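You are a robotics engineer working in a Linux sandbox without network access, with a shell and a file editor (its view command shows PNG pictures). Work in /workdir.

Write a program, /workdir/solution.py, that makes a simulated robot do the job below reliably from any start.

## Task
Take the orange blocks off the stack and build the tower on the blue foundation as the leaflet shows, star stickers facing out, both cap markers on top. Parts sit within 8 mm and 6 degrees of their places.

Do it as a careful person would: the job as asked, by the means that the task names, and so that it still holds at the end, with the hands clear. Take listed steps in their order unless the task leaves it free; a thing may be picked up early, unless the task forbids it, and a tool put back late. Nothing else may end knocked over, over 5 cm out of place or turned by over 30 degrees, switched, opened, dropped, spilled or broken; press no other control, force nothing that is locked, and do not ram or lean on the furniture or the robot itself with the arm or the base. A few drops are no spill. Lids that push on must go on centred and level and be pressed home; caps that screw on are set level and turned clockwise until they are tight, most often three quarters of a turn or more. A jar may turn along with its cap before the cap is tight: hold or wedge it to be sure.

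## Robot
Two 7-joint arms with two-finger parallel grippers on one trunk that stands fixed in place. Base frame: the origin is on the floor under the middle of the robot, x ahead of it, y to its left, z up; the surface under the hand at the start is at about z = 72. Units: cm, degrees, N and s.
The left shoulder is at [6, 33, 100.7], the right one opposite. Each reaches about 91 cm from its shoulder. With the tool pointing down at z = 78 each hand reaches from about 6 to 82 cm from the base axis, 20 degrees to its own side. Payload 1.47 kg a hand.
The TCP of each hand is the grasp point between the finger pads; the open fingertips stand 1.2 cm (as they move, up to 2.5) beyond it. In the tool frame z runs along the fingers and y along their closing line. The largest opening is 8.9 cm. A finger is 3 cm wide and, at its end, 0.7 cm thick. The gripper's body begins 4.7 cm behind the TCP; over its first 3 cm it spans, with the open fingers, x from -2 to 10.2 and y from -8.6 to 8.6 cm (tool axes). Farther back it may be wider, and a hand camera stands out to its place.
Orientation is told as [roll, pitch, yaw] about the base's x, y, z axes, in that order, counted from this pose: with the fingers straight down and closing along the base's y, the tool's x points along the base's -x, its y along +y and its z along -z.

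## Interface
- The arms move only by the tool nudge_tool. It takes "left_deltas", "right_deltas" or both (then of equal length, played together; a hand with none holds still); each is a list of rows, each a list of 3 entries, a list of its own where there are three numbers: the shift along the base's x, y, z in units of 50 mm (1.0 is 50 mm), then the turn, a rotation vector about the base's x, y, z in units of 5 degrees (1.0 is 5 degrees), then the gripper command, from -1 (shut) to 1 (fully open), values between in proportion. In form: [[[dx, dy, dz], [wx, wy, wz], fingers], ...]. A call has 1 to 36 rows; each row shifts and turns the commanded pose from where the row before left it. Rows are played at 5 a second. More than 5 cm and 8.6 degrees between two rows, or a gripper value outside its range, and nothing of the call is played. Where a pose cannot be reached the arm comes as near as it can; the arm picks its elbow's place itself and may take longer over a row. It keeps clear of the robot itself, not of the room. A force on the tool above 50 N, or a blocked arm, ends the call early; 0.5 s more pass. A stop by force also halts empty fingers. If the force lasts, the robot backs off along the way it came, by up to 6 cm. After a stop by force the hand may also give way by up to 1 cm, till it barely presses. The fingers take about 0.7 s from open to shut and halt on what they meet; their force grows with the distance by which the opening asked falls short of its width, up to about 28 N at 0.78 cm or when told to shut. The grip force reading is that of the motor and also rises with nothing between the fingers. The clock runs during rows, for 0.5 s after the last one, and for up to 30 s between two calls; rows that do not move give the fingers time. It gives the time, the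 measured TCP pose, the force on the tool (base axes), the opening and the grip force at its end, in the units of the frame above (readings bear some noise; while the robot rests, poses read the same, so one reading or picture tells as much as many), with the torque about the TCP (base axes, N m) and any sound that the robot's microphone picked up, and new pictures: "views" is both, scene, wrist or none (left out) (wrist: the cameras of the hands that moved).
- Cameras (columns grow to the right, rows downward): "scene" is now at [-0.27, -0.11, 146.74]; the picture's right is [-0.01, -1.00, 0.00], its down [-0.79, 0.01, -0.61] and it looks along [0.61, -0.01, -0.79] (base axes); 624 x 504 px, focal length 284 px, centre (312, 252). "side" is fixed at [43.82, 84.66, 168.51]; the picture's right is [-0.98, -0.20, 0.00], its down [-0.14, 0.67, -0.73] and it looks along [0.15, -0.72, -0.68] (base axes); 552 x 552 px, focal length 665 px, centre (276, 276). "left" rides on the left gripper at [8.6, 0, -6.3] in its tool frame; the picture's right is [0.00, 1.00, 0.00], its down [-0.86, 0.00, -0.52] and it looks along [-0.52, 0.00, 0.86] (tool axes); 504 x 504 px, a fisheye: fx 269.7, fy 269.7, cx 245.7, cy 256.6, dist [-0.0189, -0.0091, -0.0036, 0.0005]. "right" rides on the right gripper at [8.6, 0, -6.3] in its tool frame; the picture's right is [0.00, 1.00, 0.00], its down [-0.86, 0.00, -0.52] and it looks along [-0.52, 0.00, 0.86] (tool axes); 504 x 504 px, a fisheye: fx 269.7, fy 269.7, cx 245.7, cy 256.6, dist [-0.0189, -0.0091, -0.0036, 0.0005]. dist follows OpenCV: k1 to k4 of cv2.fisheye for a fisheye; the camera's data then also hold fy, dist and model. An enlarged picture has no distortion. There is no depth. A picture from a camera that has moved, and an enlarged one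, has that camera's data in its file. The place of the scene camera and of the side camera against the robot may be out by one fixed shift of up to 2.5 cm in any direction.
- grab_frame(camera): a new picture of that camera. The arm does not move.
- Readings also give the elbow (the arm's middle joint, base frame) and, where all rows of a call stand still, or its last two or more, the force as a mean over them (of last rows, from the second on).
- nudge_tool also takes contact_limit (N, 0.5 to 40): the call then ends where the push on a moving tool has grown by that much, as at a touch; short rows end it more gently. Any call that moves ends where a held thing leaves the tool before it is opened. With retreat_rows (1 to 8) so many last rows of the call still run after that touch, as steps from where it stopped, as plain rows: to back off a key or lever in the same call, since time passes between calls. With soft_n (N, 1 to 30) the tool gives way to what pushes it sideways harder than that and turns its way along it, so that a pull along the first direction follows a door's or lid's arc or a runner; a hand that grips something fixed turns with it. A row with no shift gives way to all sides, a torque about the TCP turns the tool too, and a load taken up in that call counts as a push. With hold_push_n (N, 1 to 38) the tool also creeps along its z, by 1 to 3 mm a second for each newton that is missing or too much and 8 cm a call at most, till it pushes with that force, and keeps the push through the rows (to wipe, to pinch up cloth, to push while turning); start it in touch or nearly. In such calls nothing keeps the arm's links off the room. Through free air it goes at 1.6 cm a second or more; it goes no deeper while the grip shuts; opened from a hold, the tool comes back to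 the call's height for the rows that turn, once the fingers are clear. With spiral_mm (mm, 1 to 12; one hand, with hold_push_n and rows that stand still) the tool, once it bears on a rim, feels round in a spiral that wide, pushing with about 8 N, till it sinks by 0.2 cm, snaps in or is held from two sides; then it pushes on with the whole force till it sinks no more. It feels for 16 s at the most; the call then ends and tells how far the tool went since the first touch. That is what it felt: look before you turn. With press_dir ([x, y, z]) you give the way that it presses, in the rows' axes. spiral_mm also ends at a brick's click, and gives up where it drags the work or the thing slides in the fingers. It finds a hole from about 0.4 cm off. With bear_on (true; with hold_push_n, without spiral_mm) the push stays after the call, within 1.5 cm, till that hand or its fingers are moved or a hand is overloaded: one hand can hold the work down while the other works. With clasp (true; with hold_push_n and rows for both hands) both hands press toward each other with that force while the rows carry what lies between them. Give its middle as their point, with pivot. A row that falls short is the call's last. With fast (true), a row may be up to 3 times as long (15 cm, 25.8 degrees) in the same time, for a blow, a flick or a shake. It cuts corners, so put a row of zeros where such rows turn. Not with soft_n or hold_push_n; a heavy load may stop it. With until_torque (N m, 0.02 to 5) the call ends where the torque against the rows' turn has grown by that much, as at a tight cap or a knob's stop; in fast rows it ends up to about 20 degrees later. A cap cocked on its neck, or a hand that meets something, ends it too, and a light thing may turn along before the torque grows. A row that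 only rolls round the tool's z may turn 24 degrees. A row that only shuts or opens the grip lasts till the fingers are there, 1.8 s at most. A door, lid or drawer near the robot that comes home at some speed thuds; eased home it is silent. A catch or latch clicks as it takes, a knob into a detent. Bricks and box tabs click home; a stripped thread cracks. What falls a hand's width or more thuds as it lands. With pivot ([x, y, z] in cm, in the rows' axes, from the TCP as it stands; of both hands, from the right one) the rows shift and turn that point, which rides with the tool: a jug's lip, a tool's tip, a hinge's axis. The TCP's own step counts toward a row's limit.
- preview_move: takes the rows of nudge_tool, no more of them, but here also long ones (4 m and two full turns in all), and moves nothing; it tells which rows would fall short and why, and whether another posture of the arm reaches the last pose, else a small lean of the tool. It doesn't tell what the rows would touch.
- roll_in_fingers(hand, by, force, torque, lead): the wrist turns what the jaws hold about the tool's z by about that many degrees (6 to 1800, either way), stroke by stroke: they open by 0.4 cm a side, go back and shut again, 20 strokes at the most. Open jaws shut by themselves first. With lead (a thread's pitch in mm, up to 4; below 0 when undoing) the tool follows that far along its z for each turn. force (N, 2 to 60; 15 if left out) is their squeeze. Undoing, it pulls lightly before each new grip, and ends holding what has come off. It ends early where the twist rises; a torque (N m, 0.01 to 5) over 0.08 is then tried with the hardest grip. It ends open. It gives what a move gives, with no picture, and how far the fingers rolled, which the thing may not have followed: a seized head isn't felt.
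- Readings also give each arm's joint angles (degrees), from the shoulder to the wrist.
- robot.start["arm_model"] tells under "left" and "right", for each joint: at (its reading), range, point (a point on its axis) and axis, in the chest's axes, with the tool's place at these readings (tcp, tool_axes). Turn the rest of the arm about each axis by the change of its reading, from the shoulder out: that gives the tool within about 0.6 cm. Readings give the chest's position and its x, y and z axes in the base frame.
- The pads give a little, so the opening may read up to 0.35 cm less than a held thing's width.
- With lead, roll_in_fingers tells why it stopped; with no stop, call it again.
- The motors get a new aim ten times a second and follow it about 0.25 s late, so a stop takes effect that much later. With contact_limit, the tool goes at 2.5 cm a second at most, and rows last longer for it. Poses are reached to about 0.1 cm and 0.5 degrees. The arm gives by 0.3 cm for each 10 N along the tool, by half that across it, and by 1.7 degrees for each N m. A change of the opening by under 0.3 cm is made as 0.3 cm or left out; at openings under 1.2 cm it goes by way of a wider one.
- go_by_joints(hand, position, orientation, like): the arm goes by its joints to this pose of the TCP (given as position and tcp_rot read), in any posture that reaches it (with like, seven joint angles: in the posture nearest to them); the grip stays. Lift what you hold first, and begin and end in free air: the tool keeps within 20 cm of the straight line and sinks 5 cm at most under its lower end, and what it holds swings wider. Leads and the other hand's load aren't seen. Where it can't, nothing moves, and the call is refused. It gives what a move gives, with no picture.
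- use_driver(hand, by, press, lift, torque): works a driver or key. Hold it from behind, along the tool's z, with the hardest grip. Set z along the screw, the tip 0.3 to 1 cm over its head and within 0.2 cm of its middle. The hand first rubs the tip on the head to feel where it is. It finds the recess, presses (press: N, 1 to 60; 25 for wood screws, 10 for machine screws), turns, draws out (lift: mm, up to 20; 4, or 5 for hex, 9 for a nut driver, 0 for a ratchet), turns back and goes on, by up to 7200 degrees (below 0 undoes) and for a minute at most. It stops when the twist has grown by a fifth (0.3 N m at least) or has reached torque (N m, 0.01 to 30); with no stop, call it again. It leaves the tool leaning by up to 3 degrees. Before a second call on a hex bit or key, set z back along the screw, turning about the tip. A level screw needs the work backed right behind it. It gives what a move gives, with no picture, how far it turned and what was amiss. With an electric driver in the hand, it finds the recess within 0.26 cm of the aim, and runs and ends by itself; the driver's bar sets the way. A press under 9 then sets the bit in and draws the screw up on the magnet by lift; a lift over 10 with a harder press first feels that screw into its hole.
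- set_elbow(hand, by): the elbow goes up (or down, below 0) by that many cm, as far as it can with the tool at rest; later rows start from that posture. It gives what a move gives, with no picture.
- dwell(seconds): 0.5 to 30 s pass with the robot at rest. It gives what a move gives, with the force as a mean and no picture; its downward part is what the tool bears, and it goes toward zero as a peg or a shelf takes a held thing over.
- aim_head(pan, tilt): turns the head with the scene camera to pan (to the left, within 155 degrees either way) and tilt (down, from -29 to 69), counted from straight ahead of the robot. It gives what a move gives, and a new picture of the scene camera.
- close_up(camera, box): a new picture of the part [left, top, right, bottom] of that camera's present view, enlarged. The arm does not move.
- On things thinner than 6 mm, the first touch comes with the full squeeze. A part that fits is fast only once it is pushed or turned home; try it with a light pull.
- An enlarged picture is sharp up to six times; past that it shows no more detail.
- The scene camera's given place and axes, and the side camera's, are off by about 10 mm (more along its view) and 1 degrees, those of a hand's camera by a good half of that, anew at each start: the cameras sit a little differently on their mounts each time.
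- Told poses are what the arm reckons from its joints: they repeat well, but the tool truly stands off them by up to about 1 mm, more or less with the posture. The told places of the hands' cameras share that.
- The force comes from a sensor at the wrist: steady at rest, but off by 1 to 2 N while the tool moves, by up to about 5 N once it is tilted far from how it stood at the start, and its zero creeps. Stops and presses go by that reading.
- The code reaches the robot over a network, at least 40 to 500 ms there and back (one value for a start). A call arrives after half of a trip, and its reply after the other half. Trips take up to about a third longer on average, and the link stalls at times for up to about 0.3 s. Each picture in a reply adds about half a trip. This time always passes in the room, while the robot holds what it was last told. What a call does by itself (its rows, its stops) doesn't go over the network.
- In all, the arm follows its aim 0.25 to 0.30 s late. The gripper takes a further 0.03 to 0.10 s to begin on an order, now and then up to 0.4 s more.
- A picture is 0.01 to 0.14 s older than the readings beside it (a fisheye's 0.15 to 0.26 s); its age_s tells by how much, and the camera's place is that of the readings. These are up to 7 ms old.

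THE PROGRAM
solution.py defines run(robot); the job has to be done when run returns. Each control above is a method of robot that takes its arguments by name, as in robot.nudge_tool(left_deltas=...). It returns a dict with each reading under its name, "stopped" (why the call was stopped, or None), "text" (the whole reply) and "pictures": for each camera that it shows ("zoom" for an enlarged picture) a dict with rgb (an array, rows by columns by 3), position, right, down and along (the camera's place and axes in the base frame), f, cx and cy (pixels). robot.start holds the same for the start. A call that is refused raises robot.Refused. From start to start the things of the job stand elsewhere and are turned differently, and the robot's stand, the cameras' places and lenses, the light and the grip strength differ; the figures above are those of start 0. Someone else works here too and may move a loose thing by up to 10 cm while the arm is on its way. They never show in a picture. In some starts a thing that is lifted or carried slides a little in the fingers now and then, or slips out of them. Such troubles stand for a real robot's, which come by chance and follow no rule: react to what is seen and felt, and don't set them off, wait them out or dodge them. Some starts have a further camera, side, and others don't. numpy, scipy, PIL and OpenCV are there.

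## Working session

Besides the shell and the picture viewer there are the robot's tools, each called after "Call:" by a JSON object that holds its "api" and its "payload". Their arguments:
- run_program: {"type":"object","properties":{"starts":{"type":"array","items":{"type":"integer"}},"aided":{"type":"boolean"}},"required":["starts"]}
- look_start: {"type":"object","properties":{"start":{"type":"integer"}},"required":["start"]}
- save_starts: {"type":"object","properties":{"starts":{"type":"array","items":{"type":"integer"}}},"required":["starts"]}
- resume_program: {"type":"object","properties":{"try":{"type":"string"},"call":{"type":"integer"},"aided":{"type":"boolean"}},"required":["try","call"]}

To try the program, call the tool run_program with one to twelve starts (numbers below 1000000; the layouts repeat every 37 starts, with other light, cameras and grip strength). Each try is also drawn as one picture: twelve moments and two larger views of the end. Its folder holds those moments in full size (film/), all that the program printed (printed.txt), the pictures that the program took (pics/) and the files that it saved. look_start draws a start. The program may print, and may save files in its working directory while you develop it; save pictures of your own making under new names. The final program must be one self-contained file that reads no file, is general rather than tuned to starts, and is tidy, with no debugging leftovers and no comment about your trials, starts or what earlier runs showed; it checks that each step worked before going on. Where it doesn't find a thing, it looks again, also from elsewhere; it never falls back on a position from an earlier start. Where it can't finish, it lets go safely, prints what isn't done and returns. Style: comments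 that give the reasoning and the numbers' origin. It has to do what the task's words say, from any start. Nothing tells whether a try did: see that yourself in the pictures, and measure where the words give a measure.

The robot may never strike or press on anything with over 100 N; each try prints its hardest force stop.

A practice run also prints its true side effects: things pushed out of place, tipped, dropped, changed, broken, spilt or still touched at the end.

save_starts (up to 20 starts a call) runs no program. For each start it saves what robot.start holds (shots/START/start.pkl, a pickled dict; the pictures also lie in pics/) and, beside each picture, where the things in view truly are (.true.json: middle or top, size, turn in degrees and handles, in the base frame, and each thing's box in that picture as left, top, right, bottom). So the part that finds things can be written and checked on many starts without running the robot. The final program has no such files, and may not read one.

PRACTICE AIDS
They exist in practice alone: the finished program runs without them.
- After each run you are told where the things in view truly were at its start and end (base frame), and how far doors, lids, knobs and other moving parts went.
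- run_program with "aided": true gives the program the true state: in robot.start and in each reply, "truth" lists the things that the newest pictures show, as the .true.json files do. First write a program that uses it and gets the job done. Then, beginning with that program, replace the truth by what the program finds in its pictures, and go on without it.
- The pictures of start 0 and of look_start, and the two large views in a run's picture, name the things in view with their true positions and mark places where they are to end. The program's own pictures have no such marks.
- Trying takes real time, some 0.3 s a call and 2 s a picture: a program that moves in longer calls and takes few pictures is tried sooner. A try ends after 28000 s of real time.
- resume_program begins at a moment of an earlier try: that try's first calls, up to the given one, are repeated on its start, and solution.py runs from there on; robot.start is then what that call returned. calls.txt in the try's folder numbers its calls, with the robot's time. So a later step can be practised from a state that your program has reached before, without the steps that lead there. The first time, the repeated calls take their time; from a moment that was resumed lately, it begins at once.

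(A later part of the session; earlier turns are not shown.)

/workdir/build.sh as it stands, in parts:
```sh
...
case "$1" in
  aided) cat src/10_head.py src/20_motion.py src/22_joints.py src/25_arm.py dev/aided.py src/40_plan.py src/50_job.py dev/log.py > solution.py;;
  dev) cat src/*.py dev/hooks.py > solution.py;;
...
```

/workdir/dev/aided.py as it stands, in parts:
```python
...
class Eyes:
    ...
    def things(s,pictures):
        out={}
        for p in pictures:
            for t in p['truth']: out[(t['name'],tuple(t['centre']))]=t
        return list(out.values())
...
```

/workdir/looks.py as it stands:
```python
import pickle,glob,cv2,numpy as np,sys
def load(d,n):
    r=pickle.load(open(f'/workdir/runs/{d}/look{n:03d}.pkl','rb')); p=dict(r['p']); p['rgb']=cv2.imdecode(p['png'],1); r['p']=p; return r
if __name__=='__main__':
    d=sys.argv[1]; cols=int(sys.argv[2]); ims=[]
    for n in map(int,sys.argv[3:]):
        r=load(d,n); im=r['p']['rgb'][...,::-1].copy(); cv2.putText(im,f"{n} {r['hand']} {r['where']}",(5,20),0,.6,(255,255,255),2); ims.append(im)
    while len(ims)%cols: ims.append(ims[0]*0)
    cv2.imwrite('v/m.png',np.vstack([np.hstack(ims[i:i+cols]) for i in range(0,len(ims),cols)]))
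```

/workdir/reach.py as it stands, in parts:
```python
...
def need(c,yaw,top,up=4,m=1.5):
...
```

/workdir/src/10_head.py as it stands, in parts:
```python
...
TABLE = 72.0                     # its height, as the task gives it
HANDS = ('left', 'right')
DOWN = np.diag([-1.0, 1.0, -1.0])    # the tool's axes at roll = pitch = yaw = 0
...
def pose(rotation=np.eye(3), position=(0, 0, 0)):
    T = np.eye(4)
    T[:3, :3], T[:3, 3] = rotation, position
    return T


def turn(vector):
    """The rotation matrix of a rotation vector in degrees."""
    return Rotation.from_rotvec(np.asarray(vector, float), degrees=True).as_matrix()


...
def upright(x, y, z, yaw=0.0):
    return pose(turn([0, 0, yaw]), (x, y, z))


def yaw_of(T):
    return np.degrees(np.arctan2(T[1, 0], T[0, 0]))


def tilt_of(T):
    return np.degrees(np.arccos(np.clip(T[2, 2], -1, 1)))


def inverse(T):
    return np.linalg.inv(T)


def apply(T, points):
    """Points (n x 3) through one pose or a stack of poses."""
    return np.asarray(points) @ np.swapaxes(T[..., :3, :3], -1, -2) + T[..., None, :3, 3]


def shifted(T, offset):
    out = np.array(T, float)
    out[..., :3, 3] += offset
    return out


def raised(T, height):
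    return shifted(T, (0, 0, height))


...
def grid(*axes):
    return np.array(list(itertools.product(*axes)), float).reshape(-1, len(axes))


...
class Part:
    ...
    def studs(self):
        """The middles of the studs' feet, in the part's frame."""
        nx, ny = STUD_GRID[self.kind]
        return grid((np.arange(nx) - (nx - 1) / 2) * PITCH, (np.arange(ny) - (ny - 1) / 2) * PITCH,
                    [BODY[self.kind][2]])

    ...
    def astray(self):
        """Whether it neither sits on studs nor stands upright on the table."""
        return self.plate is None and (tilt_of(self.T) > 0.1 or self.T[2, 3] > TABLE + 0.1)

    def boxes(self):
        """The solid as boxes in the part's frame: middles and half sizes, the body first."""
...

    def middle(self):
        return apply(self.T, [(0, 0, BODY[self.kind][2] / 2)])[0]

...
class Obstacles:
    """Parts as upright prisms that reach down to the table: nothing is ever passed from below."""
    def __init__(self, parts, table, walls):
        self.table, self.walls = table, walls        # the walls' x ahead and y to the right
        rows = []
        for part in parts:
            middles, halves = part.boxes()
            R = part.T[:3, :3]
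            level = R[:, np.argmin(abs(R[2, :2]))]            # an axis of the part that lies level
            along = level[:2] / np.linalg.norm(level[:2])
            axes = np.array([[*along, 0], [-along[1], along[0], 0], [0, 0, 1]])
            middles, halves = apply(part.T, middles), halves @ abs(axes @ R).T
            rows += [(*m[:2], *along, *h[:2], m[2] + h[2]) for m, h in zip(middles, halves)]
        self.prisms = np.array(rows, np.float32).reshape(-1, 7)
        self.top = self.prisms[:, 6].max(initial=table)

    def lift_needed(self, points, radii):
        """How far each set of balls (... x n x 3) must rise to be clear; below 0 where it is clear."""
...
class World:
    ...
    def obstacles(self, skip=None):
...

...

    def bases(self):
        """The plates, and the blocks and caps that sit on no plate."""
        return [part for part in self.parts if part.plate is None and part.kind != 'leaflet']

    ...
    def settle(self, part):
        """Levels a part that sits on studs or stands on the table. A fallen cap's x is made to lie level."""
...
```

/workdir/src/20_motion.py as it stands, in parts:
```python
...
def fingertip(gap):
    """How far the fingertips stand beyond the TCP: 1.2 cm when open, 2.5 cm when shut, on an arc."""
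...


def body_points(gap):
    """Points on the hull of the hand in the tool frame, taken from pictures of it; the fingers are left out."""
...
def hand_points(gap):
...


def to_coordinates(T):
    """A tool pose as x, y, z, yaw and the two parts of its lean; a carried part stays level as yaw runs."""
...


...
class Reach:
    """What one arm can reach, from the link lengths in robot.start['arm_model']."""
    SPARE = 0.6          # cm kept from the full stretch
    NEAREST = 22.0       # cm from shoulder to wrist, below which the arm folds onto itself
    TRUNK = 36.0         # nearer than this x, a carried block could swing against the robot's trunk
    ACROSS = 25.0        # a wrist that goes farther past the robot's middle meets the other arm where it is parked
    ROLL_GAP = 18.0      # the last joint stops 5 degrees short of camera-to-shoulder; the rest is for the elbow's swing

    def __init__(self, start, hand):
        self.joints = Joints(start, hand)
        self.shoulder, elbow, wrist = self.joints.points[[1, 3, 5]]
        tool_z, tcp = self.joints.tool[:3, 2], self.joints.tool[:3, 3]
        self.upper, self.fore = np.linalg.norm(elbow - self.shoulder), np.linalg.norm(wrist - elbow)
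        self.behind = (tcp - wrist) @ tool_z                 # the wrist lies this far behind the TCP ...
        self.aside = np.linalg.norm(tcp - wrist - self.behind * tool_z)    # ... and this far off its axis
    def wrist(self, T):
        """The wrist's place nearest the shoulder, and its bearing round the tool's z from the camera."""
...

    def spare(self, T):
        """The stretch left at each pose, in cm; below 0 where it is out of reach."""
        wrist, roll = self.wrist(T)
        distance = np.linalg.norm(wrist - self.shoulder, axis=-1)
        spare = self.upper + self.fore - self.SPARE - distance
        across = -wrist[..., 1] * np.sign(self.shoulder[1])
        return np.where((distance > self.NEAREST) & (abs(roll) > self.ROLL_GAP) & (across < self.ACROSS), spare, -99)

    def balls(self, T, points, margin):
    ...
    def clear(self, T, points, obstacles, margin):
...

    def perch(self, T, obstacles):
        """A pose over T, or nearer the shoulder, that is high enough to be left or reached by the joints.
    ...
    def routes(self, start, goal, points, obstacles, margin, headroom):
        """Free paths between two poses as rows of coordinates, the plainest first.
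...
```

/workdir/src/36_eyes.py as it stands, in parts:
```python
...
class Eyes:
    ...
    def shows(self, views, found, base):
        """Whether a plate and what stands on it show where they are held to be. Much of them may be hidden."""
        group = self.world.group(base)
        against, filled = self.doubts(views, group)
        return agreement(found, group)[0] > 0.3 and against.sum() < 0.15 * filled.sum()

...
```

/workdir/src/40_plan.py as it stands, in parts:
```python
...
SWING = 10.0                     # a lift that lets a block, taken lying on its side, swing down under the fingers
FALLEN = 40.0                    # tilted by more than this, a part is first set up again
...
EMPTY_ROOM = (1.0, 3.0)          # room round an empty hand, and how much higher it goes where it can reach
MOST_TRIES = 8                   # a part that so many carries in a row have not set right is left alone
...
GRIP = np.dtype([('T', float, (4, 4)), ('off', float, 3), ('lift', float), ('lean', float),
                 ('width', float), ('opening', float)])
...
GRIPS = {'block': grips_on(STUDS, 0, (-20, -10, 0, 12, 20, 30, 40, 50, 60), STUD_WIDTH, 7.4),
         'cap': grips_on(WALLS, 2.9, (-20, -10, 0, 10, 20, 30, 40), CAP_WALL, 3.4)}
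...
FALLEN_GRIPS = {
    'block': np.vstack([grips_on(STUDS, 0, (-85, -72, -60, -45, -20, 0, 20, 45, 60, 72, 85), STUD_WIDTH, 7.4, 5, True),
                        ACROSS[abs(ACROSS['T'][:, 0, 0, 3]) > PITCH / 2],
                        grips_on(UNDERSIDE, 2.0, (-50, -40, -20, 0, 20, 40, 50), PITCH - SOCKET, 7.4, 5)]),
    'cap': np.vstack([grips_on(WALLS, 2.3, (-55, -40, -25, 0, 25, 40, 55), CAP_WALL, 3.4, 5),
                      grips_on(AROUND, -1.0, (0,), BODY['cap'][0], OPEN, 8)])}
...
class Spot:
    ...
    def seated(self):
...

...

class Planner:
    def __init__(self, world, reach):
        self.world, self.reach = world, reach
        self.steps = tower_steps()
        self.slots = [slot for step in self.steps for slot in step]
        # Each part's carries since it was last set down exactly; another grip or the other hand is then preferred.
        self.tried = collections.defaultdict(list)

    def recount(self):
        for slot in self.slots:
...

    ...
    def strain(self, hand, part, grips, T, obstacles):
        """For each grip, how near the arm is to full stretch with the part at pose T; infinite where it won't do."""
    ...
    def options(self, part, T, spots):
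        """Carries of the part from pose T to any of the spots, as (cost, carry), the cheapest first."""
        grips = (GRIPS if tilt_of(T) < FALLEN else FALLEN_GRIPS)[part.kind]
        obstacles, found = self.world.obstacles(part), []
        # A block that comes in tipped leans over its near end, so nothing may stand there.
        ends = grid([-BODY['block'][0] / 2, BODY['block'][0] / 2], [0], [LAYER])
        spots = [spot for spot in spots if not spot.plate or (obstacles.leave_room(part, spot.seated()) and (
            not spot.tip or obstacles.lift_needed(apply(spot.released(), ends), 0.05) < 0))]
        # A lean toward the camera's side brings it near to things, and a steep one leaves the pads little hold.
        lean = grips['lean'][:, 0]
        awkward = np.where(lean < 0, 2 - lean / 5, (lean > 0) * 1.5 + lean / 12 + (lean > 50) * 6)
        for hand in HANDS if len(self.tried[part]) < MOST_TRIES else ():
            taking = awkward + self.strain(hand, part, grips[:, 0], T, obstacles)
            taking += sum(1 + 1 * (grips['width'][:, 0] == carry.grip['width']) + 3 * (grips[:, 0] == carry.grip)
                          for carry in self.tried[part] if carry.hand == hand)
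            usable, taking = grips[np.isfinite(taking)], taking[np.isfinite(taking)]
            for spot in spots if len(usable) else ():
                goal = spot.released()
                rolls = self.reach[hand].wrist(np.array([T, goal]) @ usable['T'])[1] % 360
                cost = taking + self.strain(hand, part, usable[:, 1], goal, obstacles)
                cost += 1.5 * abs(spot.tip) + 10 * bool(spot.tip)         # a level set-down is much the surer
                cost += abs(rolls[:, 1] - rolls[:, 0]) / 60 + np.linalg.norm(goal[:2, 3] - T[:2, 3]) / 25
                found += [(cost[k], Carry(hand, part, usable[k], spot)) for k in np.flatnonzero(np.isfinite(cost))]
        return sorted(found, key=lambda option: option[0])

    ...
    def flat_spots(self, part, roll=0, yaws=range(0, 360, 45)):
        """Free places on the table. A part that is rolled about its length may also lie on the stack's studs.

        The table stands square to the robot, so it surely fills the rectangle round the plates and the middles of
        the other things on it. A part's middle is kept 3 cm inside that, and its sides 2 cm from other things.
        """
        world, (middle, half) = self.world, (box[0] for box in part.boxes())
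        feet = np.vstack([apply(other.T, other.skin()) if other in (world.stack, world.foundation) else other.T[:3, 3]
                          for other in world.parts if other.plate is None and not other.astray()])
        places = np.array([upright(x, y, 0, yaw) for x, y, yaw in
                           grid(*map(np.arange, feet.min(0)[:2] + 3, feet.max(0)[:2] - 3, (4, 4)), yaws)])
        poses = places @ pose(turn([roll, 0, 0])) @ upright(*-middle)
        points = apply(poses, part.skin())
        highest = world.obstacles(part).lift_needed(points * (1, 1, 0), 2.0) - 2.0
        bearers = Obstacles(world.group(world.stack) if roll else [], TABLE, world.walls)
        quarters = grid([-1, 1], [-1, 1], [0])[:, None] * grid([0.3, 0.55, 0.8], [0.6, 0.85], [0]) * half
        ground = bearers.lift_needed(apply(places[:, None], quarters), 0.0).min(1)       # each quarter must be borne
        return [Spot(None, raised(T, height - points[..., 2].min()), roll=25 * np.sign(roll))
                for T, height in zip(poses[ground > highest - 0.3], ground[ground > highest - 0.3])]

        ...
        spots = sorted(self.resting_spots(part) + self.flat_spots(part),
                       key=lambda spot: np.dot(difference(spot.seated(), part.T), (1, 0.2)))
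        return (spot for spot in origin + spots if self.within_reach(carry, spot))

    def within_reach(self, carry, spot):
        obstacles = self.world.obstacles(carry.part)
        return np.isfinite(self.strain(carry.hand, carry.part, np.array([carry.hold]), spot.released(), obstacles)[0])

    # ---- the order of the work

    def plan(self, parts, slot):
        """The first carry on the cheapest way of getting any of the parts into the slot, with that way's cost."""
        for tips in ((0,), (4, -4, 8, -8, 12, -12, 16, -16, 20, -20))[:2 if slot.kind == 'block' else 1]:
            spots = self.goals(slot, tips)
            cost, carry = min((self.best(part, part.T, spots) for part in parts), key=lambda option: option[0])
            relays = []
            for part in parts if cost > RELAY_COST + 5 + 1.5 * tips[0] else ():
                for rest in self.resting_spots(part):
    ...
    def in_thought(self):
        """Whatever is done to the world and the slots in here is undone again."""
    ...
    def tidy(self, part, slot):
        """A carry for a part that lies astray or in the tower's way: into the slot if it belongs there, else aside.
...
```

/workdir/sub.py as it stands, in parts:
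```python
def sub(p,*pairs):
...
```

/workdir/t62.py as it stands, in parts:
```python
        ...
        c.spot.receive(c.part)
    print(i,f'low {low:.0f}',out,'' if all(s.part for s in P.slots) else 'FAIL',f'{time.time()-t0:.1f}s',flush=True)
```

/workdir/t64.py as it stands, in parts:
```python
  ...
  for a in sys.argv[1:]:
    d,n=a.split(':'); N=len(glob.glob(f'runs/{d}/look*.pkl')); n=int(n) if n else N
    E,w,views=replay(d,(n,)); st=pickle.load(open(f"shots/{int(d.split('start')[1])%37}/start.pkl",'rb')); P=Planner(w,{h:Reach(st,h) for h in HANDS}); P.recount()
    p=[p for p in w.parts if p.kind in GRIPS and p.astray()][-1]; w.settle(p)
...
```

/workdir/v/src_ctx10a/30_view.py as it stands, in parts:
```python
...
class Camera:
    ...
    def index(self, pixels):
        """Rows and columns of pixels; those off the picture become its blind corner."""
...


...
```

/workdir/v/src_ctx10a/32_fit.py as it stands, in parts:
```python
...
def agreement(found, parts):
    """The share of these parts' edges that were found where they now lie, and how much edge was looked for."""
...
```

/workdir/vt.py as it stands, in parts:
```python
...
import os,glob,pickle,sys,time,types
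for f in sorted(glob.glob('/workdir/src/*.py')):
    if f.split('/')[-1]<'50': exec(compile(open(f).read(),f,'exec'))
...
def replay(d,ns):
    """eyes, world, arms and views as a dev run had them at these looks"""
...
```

```bash
cd /workdir && export OMP_NUM_THREADS=1 && cat > /tmp/d2.py <<'E'
import sys; sys.path.insert(0,'/workdir')
from vt import *
for d in sys.argv[1:]:
    n=len(glob.glob(f'runs/{d}/look*.pkl'))
    E,w,views=replay(d,(n,)); st=pickle.load(open(f"shots/{int(d.split('start')[1])%37}/start.pkl",'rb')); P=Planner(w,{h:Reach(st,h) for h in HANDS}); P.recount()
    p=[p for p in w.parts if p.kind in GRIPS and p.astray()][-1]; w.settle(p)
    print(d,p.middle(),p.T[:3,2])
    for q in w.parts: print('   ',q.kind,q.T[:3,3],round(yaw_of(q.T)),q.plate and q.plate.kind)
    G=FALLEN_GRIPS[p.kind][:,0]
    for g in G:
        T=p.T@g['T']
        if T[2,2]>-.3: continue
        out=[]
        for q in w.parts:
            if q is p: continue
            o=Obstacles([q],TABLE,w.walls); need=o.lift_needed(apply(T,body_points(7.4))[:,None],0.8)
            if need.max()>0: out.append((q.kind,w.parts.index(q),round(float(need.max()),1),body_points(7.4)[need.argmax()].tolist()))
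        print(int(g['lean']),g['width'].round(1),T[:3,3],T[:3,2],out[:2])
E
python3 /tmp/d2.py 024_start438 | cut -c1-200; python3 looks.py 024_start439 2 191 192
```

```text
024_start438 [42.28 12.27 77.05] [ 0.22 -0.98  0.02]
    stack [54.72 38.18 72.  ] 13 None
    block [46.85 26.32 75.  ] 12 stack
    block [79.84 -7.42 75.  ] -92 foundation
    block [54.25 -1.36 85.2 ] -2 foundation
    block [66.94 30.6  75.  ] 12 stack
    block [74.57 -2.17 85.2 ] -2 foundation
    block [ 74.4  -12.41  85.2 ] -3 foundation
    block [59.25 -6.78 75.  ] -92 foundation
    foundation [64.33 -6.93 72.  ] -2 None
    cap [ 31.5  -14.63  72.  ] -143 None
    cap [ 42.54 -40.93  72.  ] -93 None
    leaflet [ 75.39 -43.26  72.  ] -10 None
    block [48.96 -6.46 75.  ] -92 foundation
    block [41.17 17.25 76.96] 13 None
    block [69.55 -7.1  75.  ] -92 foundation
-85 5.3 [38.8   4.22 79.12] [-0.01  0.07 -1.  ] [('block', 3, 12.5, [-2.1, 4.8, -4.7]), ('block', 12, 2.3, [-2.1, 4.8, -4.7])]
-85 5.3 [48.85  6.47 79.13] [-0.01  0.07 -1.  ] [('block', 3, 12.5, [-2.1, -4.8, -4.7]), ('block', 12, 2.3, [-2.1, -4.8, -4.7])]
-72 5.3 [38.89  3.83 78.7 ] [-0.06  0.29 -0.96] [('block', 3, 13.6, [-2.1, 4.8, -4.7]), ('block', 12, 3.4, [-2.1, 4.8, -4.7])]
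-72 5.3 [48.94  6.08 78.71] [-0.06  0.29 -0.96] [('block', 3, 14.1, [-5.3, -2.2, -7.8]), ('block', 7, 3.3, [-2.1, 4.8, -4.7])]
-60 5.3 [38.95  3.55 78.24] [-0.11  0.47 -0.87] [('block', 3, 16.0, [-1.0, 7.8, -5.6]), ('block', 12, 5.8, [-1.0, 7.8, -5.6])]
-60 5.3 [49.    5.8  78.25] [-0.11  0.47 -0.87] [('block', 3, 17.3, [-2.1, 0.0, -4.7]), ('block', 7, 4.7, [-2.1, 4.8, -4.7])]
-45 5.3 [39.    3.35 77.6 ] [-0.15  0.68 -0.72] [('block', 3, 17.8, [-1.0, 7.8, -5.6]), ('block', 12, 7.6, [-1.0, 7.8, -5.6])]
-45 5.3 [49.05  5.6  77.61] [-0.15  0.68 -0.72] [('block', 3, 19.2, [-2.1, 0.0, -4.7]), ('block', 7, 6.5, [-2.1, 4.8, -4.7])]
-20 5.3 [38.99  3.39 76.49] [-0.2   0.91 -0.36] [('block', 3, 21.1, [-1.0, 7.8, -5.6]), ('foundation', 8, 1.5, [-5.3, 2.2, -7.8])]
-20 5.3 [49.04  5.64 76.5 ] [-0.2   0.91 -0.36] [('block', 3, 24.4, [-5.3, -2.2, -7.8]), ('block', 7, 10.7, [-2.9, 4.8, -10.0])]
20 5.3 [38.99  3.39 76.49] [-0.2   0.91 -0.36] [('stack', 0, 3.6, [10.2, 1.4, -6.2]), ('block', 1, 3.6, [10.2, 1.4, -6.2])]
20 5.3 [49.04  5.64 76.5 ] [-0.2   0.91 -0.36] [('stack', 0, 3.6, [10.2, 1.4, -6.2]), ('block', 1, 3.6, [10.2, 1.4, -6.2])]
45 5.3 [39.    3.35 77.6 ] [-0.15  0.68 -0.72] [('block', 3, 17.8, [1.0, -7.8, -5.6]), ('foundation', 8, 0.8, [10.2, -1.4, -6.2])]
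45 5.3 [49.05  5.6  77.61] [-0.15  0.68 -0.72] [('block', 3, 21.8, [7.5, 1.4, -6.2]), ('block', 7, 8.2, [10.2, -1.4, -9.5])]
60 5.3 [38.95  3.55 78.24] [-0.11  0.47 -0.87] [('block', 3, 16.0, [1.0, -7.8, -5.6]), ('block', 12, 5.8, [1.0, -7.8, -5.6])]
60 5.3 [49.    5.8  78.25] [-0.11  0.47 -0.87] [('block', 3, 18.7, [7.5, 1.4, -6.2]), ('block', 7, 4.7, [2.1, -4.8, -4.7])]
72 5.3 [38.89  3.83 78.7 ] [-0.06  0.29 -0.96] [('block', 3, 13.6, [2.1, -4.8, -4.7]), ('block', 12, 3.4, [2.1, -4.8, -4.7])]
72 5.3 [48.94  6.08 78.71] [-0.06  0.29 -0.96] [('block', 3, 16.3, [7.5, 1.4, -6.2]), ('block', 7, 3.3, [2.1, -4.8, -4.7])]
85 5.3 [38.8   4.22 79.12] [-0.01  0.07 -1.  ] [('block', 3, 12.5, [2.1, -4.8, -4.7]), ('block', 12, 2.3, [2.1, -4.8, -4.7])]
85 5.3 [48.85  6.47 79.13] [-0.01  0.07 -1.  ] [('block', 3, 14.0, [10.2, 1.4, -6.2]), ('block', 12, 3.9, [10.2, 1.4, -6.2])]
-50 4.3 [41.04 17.82 77.34] [ 0.14 -0.64 -0.76] [('block', 1, 9.0, [-2.1, 0.0, -4.7])]
-40 4.3 [41.02 17.91 77.54] [ 0.17 -0.76 -0.63] [('block', 1, 10.2, [-5.3, -2.2, -7.8])]
-20 4.3 [41.03 17.85 77.35] [ 0.21 -0.92 -0.33] [('stack', 0, 3.4, [-5.3, -2.2, -7.8]), ('block', 1, 13.6, [-5.3, -2.2, -7.8])]
20 4.3 [41.03 17.85 77.35] [ 0.21 -0.92 -0.33] [('stack', 0, 8.6, [10.2, 1.4, -6.2]), ('block', 1, 18.8, [10.2, 1.4, -6.2])]
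40 4.3 [41.02 17.91 77.54] [ 0.17 -0.76 -0.63] [('stack', 0, 2.6, [10.2, 1.4, -9.5]), ('block', 1, 12.9, [7.5, 1.4, -6.2])]
50 4.3 [41.04 17.82 77.34] [ 0.14 -0.64 -0.76] [('stack', 0, 1.0, [7.5, 1.4, -6.2]), ('block', 1, 11.4, [7.5, 1.4, -6.2])]
```

View /workdir/v/m.png

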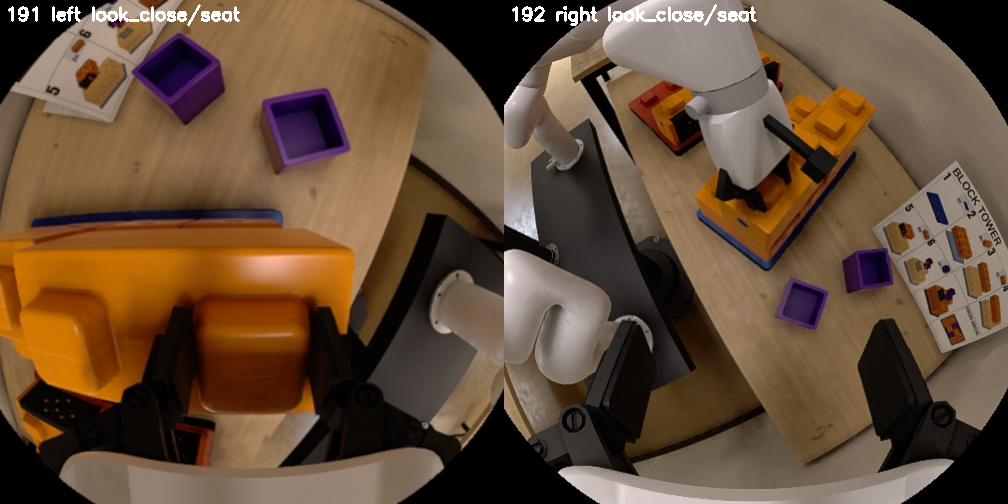

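```bash
cd /workdir && export OMP_NUM_THREADS=1 && grep -h "confirm foundation" runs/02[1-4]*/out.txt | sed -E 's/.*grp ([0-9.]+).*/\1/' | sort -n | awk '{a[NR]=$1} END{print NR; for(i=1;i<=12;i++) printf a[i]" "; print ""}'; grep -h "FAILED" runs/02[1-4]*/out.txt | cut -c1-120; cat > /tmp/d3.py <<'E'
import sys; sys.path.insert(0,'/workdir')
from vt import *
for d,n in (('024_start441',23),('024_start440',81),('024_start440',121),('023_start423',0)):
    if not n: continue
    E,w,views=replay(d,(n,)); st=pickle.load(open(f"shots/{int(d.split('start')[1])%37}/start.pkl",'rb')); P=Planner(w,{h:Reach(st,h) for h in HANDS}); P.recount()
    p=[p for p in w.parts if p.kind in GRIPS and p.astray()][-1]; w.settle(p); o=w.obstacles(p); G=FALLEN_GRIPS[p.kind][:,0]
    print(d,p.middle(),p.T[:3,2])
    for h in HANDS:
        R=P.reach[h]
        for g in G[np.isfinite(P.strain(h,p,G,p.T,o))]:
            T=p.T@g['T']; Q=R.perch(T,w.obstacles())
            print('  ',h,int(g['lean']),g['width'].round(1),'tcp',T[:3,3],'wrist',R.wrist(T)[0],'perch',Q[:3,3],'wrist',R.wrist(Q)[0])
E
python3 /tmp/d3.py; grep -l "cannot change\|fell short" runs/0{16,17,18,19,2}*/out.txt
```

```text
413
0.27 0.37 0.42 0.43 0.46 0.48 0.49 0.50 0.50 0.51 0.51 0.53 
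   [32] confirm foundation FAILED err -0.29 0.09 -0.05 yaw 0.0 tilt 0/0 0.23/64 grp 0.37 1.1s
   [34] confirm stack FAILED err -7.38 10.40 -0.05 yaw -8.0 tilt 0/0 BIG 0.01/91 grp 0.03 0.7s
   [46] confirm block FAILED err -1.26 -0.53 0.05 yaw 0.5 tilt 0/0 BIG 0.22/59 grp 0.63 1.2s
   [192] confirm foundation FAILED err -0.24 0.22 -0.05 yaw -0.0 tilt 0/0 0.17/104 grp 0.27 0.9s
024_start441 [23.1  17.14 82.31] [-0.97 -0.23  0.  ]
   right -60 5.3 tcp [15.54 15.34 88.57] wrist [  3.71   4.95 109.04] perch [ 15.54  15.34 107.5 ] wrist [  2.49   5.15 127.32]
   right -50 5.3 tcp [15.39 15.31 88.14] wrist [  0.83   4.14 106.31] perch [ 15.39  15.31 107.5 ] wrist [ -0.66   4.35 124.51]
   right 50 5.3 tcp [15.39 15.31 88.14] wrist [  0.83   4.14 106.31] perch [ 15.39  15.31 107.5 ] wrist [ -0.66   4.35 124.51]
   right 60 5.3 tcp [15.54 15.34 88.57] wrist [  3.71   4.95 109.04] perch [ 15.54  15.34 107.5 ] wrist [  2.49   5.15 127.32]
024_start440 [ 8.76  5.19 79.22] [ 0.18 -0.98  0.  ]
   left 45 5.3 tcp [ 5.11 -3.59 79.66] wrist [  8.53 -15.25 102.44] perch [  5.11  -3.59 107.5 ] wrist [  9.72 -15.26 130.07]
   left 45 5.3 tcp [15.25 -1.76 79.69] wrist [ 16.76 -13.69 102.55] perch [ 15.25  -1.76 107.5 ] wrist [ 16.24 -13.83 130.31]
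   left 60 5.3 tcp [ 5.07 -3.39 80.3 ] wrist [  7.34  -8.85 105.44] perch [  5.07  -3.39 107.5 ] wrist [  7.95  -8.86 132.57]
   left 60 5.3 tcp [15.21 -1.57 80.34] wrist [ 15.61  -7.27 105.52] perch [ 15.21  -1.57 107.5 ] wrist [ 15.33  -7.34 132.67]
   left 72 5.3 tcp [ 5.02 -3.12 80.76] wrist [  6.38  -3.31 106.55] perch [  5.02  -3.12 107.5 ] wrist [  6.71  -3.32 133.27]
   left 72 5.3 tcp [15.16 -1.3  80.8 ] wrist [ 14.59  -1.73 106.61] perch [ 15.16  -1.3  107.5 ] wrist [ 14.43  -1.77 133.31]
   left 85 5.3 tcp [ 4.95 -2.73 81.19] wrist [  5.41   2.8  106.41] perch [  4.95  -2.73 107.5 ] wrist [  5.48   2.8  132.72]
   left 85 5.3 tcp [15.09 -0.91 81.23] wrist [ 13.44   4.38 106.45] perch [ 15.09  -0.91 107.5 ] wrist [ 13.39   4.36 132.72]
   right -85 5.3 tcp [15.09 -0.91 81.23] wrist [ 13.13 -10.19 105.24] perch [ 15.09  -0.91 107.5 ] wrist [ 13.33 -10.25 131.51]
   right 85 5.3 tcp [15.09 -0.91 81.23] wrist [ 13.13 -10.19 105.24] perch [ 15.09  -0.91 107.5 ] wrist [ 13.33 -10.25 131.51]
   right 50 4.3 tcp [ 7.76 10.79 79.59] wrist [  4.37  20.59 103.24] perch [  7.76  10.79 107.5 ] wrist [  3.45  20.61 130.99]
024_start440 [ 8.8   5.17 79.17] [ 0.18 -0.98  0.01]
   left 45 5.3 tcp [ 5.14 -3.61 79.63] wrist [  8.52 -15.21 102.45] perch [  5.14  -3.61 107.5 ] wrist [  9.68 -15.22 130.12]
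   left 45 5.3 tcp [15.28 -1.79 79.67] wrist [ 16.75 -13.65 102.56] perch [ 15.28  -1.79 107.5 ] wrist [ 16.22 -13.79 130.35]
   left 60 5.3 tcp [ 5.1  -3.41 80.27] wrist [  7.33  -8.79 105.43] perch [  5.1   -3.41 107.5 ] wrist [  7.93  -8.8  132.6 ]
   left 60 5.3 tcp [15.24 -1.59 80.31] wrist [ 15.6   -7.22 105.51] perch [ 15.24  -1.59 107.5 ] wrist [ 15.32  -7.29 132.69]
   left 72 5.3 tcp [ 5.05 -3.14 80.73] wrist [  6.37  -3.25 106.52] perch [  5.05  -3.14 107.5 ] wrist [  6.69  -3.26 133.27]
   left 72 5.3 tcp [15.19 -1.32 80.78] wrist [ 14.58  -1.67 106.59] perch [ 15.19  -1.32 107.5 ] wrist [ 14.42  -1.72 133.31]
   left 85 5.3 tcp [ 4.98 -2.75 81.16] wrist [  5.4    2.86 106.36] perch [  4.98  -2.75 107.5 ] wrist [  5.47   2.86 132.7 ]
   left 85 5.3 tcp [15.12 -0.93 81.2 ] wrist [ 13.43   4.43 106.41] perch [ 15.12  -0.93 107.5 ] wrist [ 13.37   4.41 132.71]
   right -85 5.3 tcp [15.12 -0.93 81.2 ] wrist [ 13.13 -10.14 105.24] perch [ 15.12  -0.93 107.5 ] wrist [ 13.32 -10.19 131.53]
   right 85 5.3 tcp [15.12 -0.93 81.2 ] wrist [ 13.13 -10.14 105.24] perch [ 15.12  -0.93 107.5 ] wrist [ 13.32 -10.19 131.53]
   right 50 4.3 tcp [ 7.79 10.76 79.52] wrist [  4.38  20.64 103.13] perch [  7.79  10.76 107.5 ] wrist [  3.44  20.66 130.95]
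runs/018_start102/out.txt
runs/018_start109/out.txt
runs/022_start411/out.txt
runs/022_start413/out.txt
runs/022_start415/out.txt
runs/023_start423/out.txt
runs/024_start440/out.txt
runs/024_start441/out.txt
```

```bash
cd /workdir && export OMP_NUM_THREADS=1 && cp -r src v/src_ctx11a && python3 - <<'E'
from sub import sub
sub('src/20_motion.py',
("""    ROLL_GAP = 18.0 ""","""    NECK = (12.0, 22.0)  # between the shoulders, a wrist nearer than this x and y would meet the neck
    ROLL_GAP = 18.0 """),
("""        return np.where((distance > self.NEAREST) & (abs(roll) > self.ROLL_GAP) & (across < self.ACROSS), spare, -99)
""","""        free = (distance > self.NEAREST) & (across < self.ACROSS) & ((wrist[..., 0] > self.NECK[0]) | (across < -self.NECK[1]))
        return np.where(free & (abs(roll) > self.ROLL_GAP), spare, -99)
"""))
sub('src/20_motion.py',
("""        free = (distance > self.NEAREST) & (across < self.ACROSS) & ((wrist[..., 0] > self.NECK[0]) | (across < -self.NECK[1]))
        return np.where(free & (abs(roll) > self.ROLL_GAP), spare, -99)
""","""        free = across < np.where(wrist[..., 0] > self.NECK[0], self.ACROSS, -self.NECK[1])
        return np.where(free & (distance > self.NEAREST) & (abs(roll) > self.ROLL_GAP), spare, -99)
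"""))
sub('src/36_eyes.py',("agreement(found, group)[0] > 0.3 and","agreement(found, group)[0] > 0.2 and"))
sub('src/10_head.py',
("""    def middle(self):
""","""    def level_axis(self):
        \"\"\"The direction over the table of the part's x or y, whichever lies more level.\"\"\"
        axis = self.T[:2, np.argmin(abs(self.T[2, :2]))]
        return axis / np.linalg.norm(axis)

    def middle(self):
"""),
("""            R = part.T[:3, :3]
            level = R[:, np.argmin(abs(R[2, :2]))]            # an axis of the part that lies level
            along = level[:2] / np.linalg.norm(level[:2])
""","""            along = part.level_axis()
"""),
("halves @ abs(axes @ R).T","halves @ abs(axes @ part.T[:3, :3]).T"),
("""    def bases(self):
""","""    def table_top(self):
        \"\"\"The least and the greatest x and y at which the middle of a part may lie safely on the table.

        The table stands square to the robot, so it surely fills the rectangle round the plates and the middles of
        the other things on it. A part's middle is kept 3 cm inside that.
        \"\"\"
        feet = np.vstack([apply(part.T, part.skin()) if part in (self.stack, self.foundation) else part.T[:3, 3]
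                          for part in self.parts if part.plate is None and not part.astray()])
        return feet.min(0)[:2] + 3, feet.max(0)[:2] - 3

    def bases(self):
"""))
sub('src/40_plan.py',
("""        \"\"\"Free places on the table. A part that is rolled about its length may also lie on the stack's studs.

        The table stands square to the robot, so it surely fills the rectangle round the plates and the middles of
        the other things on it. A part's middle is kept 3 cm inside that, and its sides 2 cm from other things.
        \"\"\"
        world, (middle, half) = self.world, (box[0] for box in part.boxes())
        feet = np.vstack([apply(other.T, other.skin()) if other in (world.stack, world.foundation) else other.T[:3, 3]
                          for other in world.parts if other.plate is None and not other.astray()])
        places = np.array([upright(x, y, 0, yaw) for x, y, yaw in
                           grid(*map(np.arange, feet.min(0)[:2] + 3, feet.max(0)[:2] - 3, (4, 4)), yaws)])
""","""        \"\"\"Places on the table, 2 cm from other things. A part rolled about its length may also lie on the stack.\"\"\"
        world, (middle, half) = self.world, (box[0] for box in part.boxes())
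        places = np.array([upright(x, y, 0, yaw)
                           for x, y, yaw in grid(*map(np.arange, *world.table_top(), (4, 4)), yaws)])
"""),
("""        grips = (GRIPS if tilt_of(T) < FALLEN else FALLEN_GRIPS)[part.kind]
""","""        grips = (GRIPS if tilt_of(T) < FALLEN else FALLEN_GRIPS)[part.kind]
        if 5 < tilt_of(T) < FALLEN and not any(spot.plate for spot in spots):       # for the table, any grip will do
            grips = np.vstack([grips, FALLEN_GRIPS[part.kind]])
"""),
("""(lean > 0) * 1.5 + lean / 12 + (lean > 50) * 6)
""","""(lean > 0) * 1.5 + lean / 12 + (lean > 50) * 6)
        awkward += 5 * (grips['lift'][:, 0] == SWING)
"""),
("""class Planner:
""","""class Shove(Carry):
    \"\"\"One hand, its fingers shut, pushes one part over the table; its grip is the pose just behind the part.\"\"\"

    def __init__(self, hand, part, grip, shift):
        super().__init__(hand, part, (grip, grip), None)
        self.shift, self.rough = shift, True


class Planner:
"""),
("""    # ---- the order of the work
""","""    # ---- a part that lies where no grip can get at it

    def slides(self, part):
        \"\"\"Shifts along or across a part over free table, the best first: short ones that open it to many grips.\"\"\"
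        world, found, grips = self.world, [], FALLEN_GRIPS[part.kind][:, 0]
        low, high = world.table_top()
        low, high = np.minimum(low, part.middle()[:2] - 3), np.maximum(high, part.middle()[:2] + 3)
        obstacles, clash, start = world.obstacles(part), max(world.clash(part), 0), part.T
        for way in turn(np.outer((0, 90, 180, 270), (0, 0, 1))) @ (*part.level_axis(), 0):
            with self.in_thought():
                for distance in range(3, 34, 3):
                    part.T = shifted(start, distance * way)
                    # Half a centimetre of overlap only makes it glance off.
                    if world.clash(part) > clash + 0.5 or np.any(np.clip(part.middle()[:2], low, high) != part.middle()[:2]):
                        break
                    count = sum(np.isfinite(self.strain(hand, part, grips, part.T, obstacles)).sum() for hand in HANDS)
                    found += [(distance / 5 - min(count, 8), distance * way)] if count > 1 else []
        return [shift for _, shift in sorted(found, key=lambda option: option[0])]

    def shove(self, part):
        \"\"\"A push that brings a part out to where it can be picked up, if there is one.\"\"\"
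        obstacles, everything, points = self.world.obstacles(part), self.world.obstacles(), hand_points(0)
        skin = apply(part.T, part.skin()) - part.middle()
        for shift in self.slides(part) if len(self.tried[part]) < MOST_TRIES else ():
            way = shift / np.linalg.norm(shift)
            behind = part.middle() + ((skin @ way).min() - 3.0) * way           # half a finger, and as much again
            heading = turn([0, 0, np.degrees(np.arctan2(way[1], way[0]))])
            # The fingers push low, so that the part does not topple, or else from just over a plate's studs.
            tools = [pose(heading @ turn([aside, back, 0]) @ turn([0, 0, yaw]) @ DOWN, (*behind[:2], TABLE + height))
                     @ upright(0, 0, -fingertip(0))
                     for back, aside, height, yaw in grid((0, -20, -40), (0, 20, -20), (3, 6.5), (0, 180, 90, 270))]
            sweeps = shifted([tools] * 12, np.linspace(0, shift + 1.5 * way, 12)[:, None])
            for hand in HANDS:
                reach = self.reach[hand]
                good = ((reach.spare(sweeps) > 0) & reach.clear(sweeps, points, obstacles, 0.8)).all(0)
                for sweep in sweeps.swapaxes(0, 1)[good & reach.clear(sweeps[0], points, everything, 0.5)][:6]:
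                    off = raised(sweep[0], SWING)
                    way_in = next(reach.routes(reach.perch(off, everything), off, points, everything, *EMPTY_ROOM), None)
                    if way_in is not None:
                        posture, room = reach.joints.posture(np.vstack([along(way_in), sweep]), obstacles)
                        if room > 0.3:
                            grip = np.array((inverse(part.T) @ sweep[0], SWING * part.T[2, :3], 0, 0, 0, 0), GRIP)[()]
                            shove = Shove(hand, part, grip, shift + 1.5 * way)
                            shove.posture = posture
                            return shove
        return None

    # ---- the order of the work
"""))
E
cat > t65.py <<'E'
"""shove plans for recorded stuck cases: t65.py RUN:look"""
from vt import *
for a in sys.argv[1:]:
    d,n=a.split(':'); N=len(glob.glob(f'runs/{d}/look*.pkl')); n=int(n) if n else N
    E,w,views=replay(d,(n,)); st=pickle.load(open(f"shots/{int(d.split('start')[1])%37}/start.pkl",'rb')); P=Planner(w,{h:Reach(st,h) for h in HANDS}); P.recount()
    p=[p for p in w.parts if p.kind in GRIPS and p.astray()][-1]; w.settle(p); slot=next(s for s in P.slots if not s.part)
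    print(a,p.kind,p.middle(),'tilt',round(tilt_of(p.T)),'table',w.table_top(),'clash',w.clash(p))
    t0=time.time(); c=P.tidy(p,slot); print('  tidy',c and (c.hand,c.grip['lean'],c.grip['width'],c.spot.seated()[:3,3]),f'{time.time()-t0:.1f}s')
    t0=time.time(); print('  slides',[s[:2].round().tolist() for s in P.slides(p)],f'{time.time()-t0:.1f}s')
    t0=time.time(); s=P.shove(p); print('  shove',s and (s.hand,s.shift,to_coordinates(p.T@s.grip['T'])),f'{time.time()-t0:.1f}s')
    if s:
        p.T=shifted(p.T,s.shift*(1-1.5/np.linalg.norm(s.shift))); c=P.tidy(p,slot); print('  then',c and (c.hand,c.grip['lean'],c.grip['width'],c.spot.seated()[:3,3]))
E
python3 t65.py 024_start443: 024_start442: 024_start438: 024_start440: 024_start441:23 023_start427: 024_start440:81
```

```text
024_start443: block [56.85 11.05 78.98] tilt 30 table (array([ 33.34, -47.13]), array([85.08, 48.36])) clash 0.14006902752835693
  tidy ('left', np.float64(60.0), np.float64(5.3), array([ 33.34, -19.13,  72.  ])) 6.9s
  slides [[3.0, 0.0], [-3.0, -0.0], [6.0, 0.0], [-6.0, -0.0], [9.0, 1.0], [-9.0, -1.0], [12.0, 1.0], [-12.0, -1.0], [15.0, 1.0], [-15.0, -1.0], [-18.0, -1.0], [-21.0, -2.0], [18.0, 1.0], [21.0, 2.0], [24.0, 2.0], [27.0, 2.0]] 0.3s
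  shove ('left', array([4.49, 0.34, 0.  ]), array([43.69, 10.05, 81.  ,  4.33,  0.  , -0.  ])) 0.3s
  then ('left', np.float64(-45.0), np.float64(5.3), array([ 33.34, -19.13,  72.  ]))
024_start442: block [59.76 14.33 78.9 ] tilt 63 table (array([ 30.85, -42.86]), array([80.53, 50.08])) clash 0.19897448417957264
  tidy None 5.0s
  slides [[3.0, -0.0], [6.0, -1.0], [15.0, -2.0]] 0.1s
  shove ('right', array([ 4.45, -0.64,  0.  ]), array([ 46.04,  17.16,  80.7 ,  -8.22, -20.  , -20.  ])) 0.3s
  then ('left', np.float64(-85.0), np.float64(5.3), array([ 30.85, -18.86,  72.  ]))
024_start438: block [42.28 12.27 77.05] tilt 89 table (array([ 32.76, -40.26]), array([83.64, 56.24])) clash 0.09740651231145137
  tidy None 0.6s
  slides [[-6.0, -1.0], [-9.0, -2.0]] 0.2s
  shove ('left', array([-7.32, -1.64,  0.  ]), array([  55.12,   15.14,   77.5 , -167.39,    0.  ,    0.  ])) 0.2s
  then ('right', np.float64(72.0), np.float64(5.3), array([32.76,  3.74, 72.  ]))
024_start440: block [64.02  0.25 78.93] tilt 64 table (array([ 35.14, -64.67]), array([85.61, 37.66])) clash 0.048794312779698146
  tidy None 3.1s
  slides [] 0.1s
  shove None 0.1s
024_start441:23 block [23.1  17.14 82.31] tilt 90 table (array([ 27.76, -50.93]), array([77.87, 41.01])) clash 0.0
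  tidy None 1.7s
  slides [] 0.1s
  shove None 0.1s
023_start427: block [66.64 12.99 79.09] tilt 58 table (array([ 39.7 , -50.55]), array([89.54, 50.51])) clash 0.18597536892596622
  tidy ('left', np.float64(-85.0), np.float64(5.3), array([39.7 ,  9.45, 72.  ])) 0.4s
  slides [[-9.0, -0.0], [-12.0, -0.0], [-15.0, -0.0], [-18.0, -0.0], [-21.0, -0.0], [-24.0, -1.0], [3.0, 0.0], [-3.0, -0.0], [-6.0, -0.0]] 0.2s
  shove ('left', array([4.5 , 0.09, 0.  ]), array([53.46, 12.71, 81.  ,  1.19, -0.  ,  0.  ])) 0.6s
  then ('left', np.float64(-85.0), np.float64(5.3), array([39.7 ,  9.45, 72.  ]))
024_start440:81 block [ 8.76  5.19 79.22] tilt 90 table (array([ 35.14, -64.67]), array([85.61, 37.66])) clash 0.0
  tidy ('left', np.float64(45.0), np.float64(5.3), array([ 35.14, -12.67,  72.  ])) 0.8s
  slides [[6.0, 1.0], [-1.0, 6.0], [9.0, 2.0], [12.0, 2.0], [3.0, 1.0], [-1.0, 3.0], [-2.0, 9.0], [15.0, 3.0], [-2.0, 12.0], [1.0, -3.0], [-3.0, 15.0], [1.0, -6.0], [-3.0, -1.0], [2.0, -9.0], [2.0, -12.0], [3.0, -15.0], [3.0, -18.0], [4.0, -21.0]] 0.3s
  shove ('left', array([-1.33,  7.38,  0.  ]), array([ 11.48,  -5.1 ,  80.85, 100.2 ,  20.  ,  -0.  ])) 0.4s
  then ('left', np.float64(45.0), np.float64(5.3), array([ 35.14, -12.67,  72.  ]))
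```

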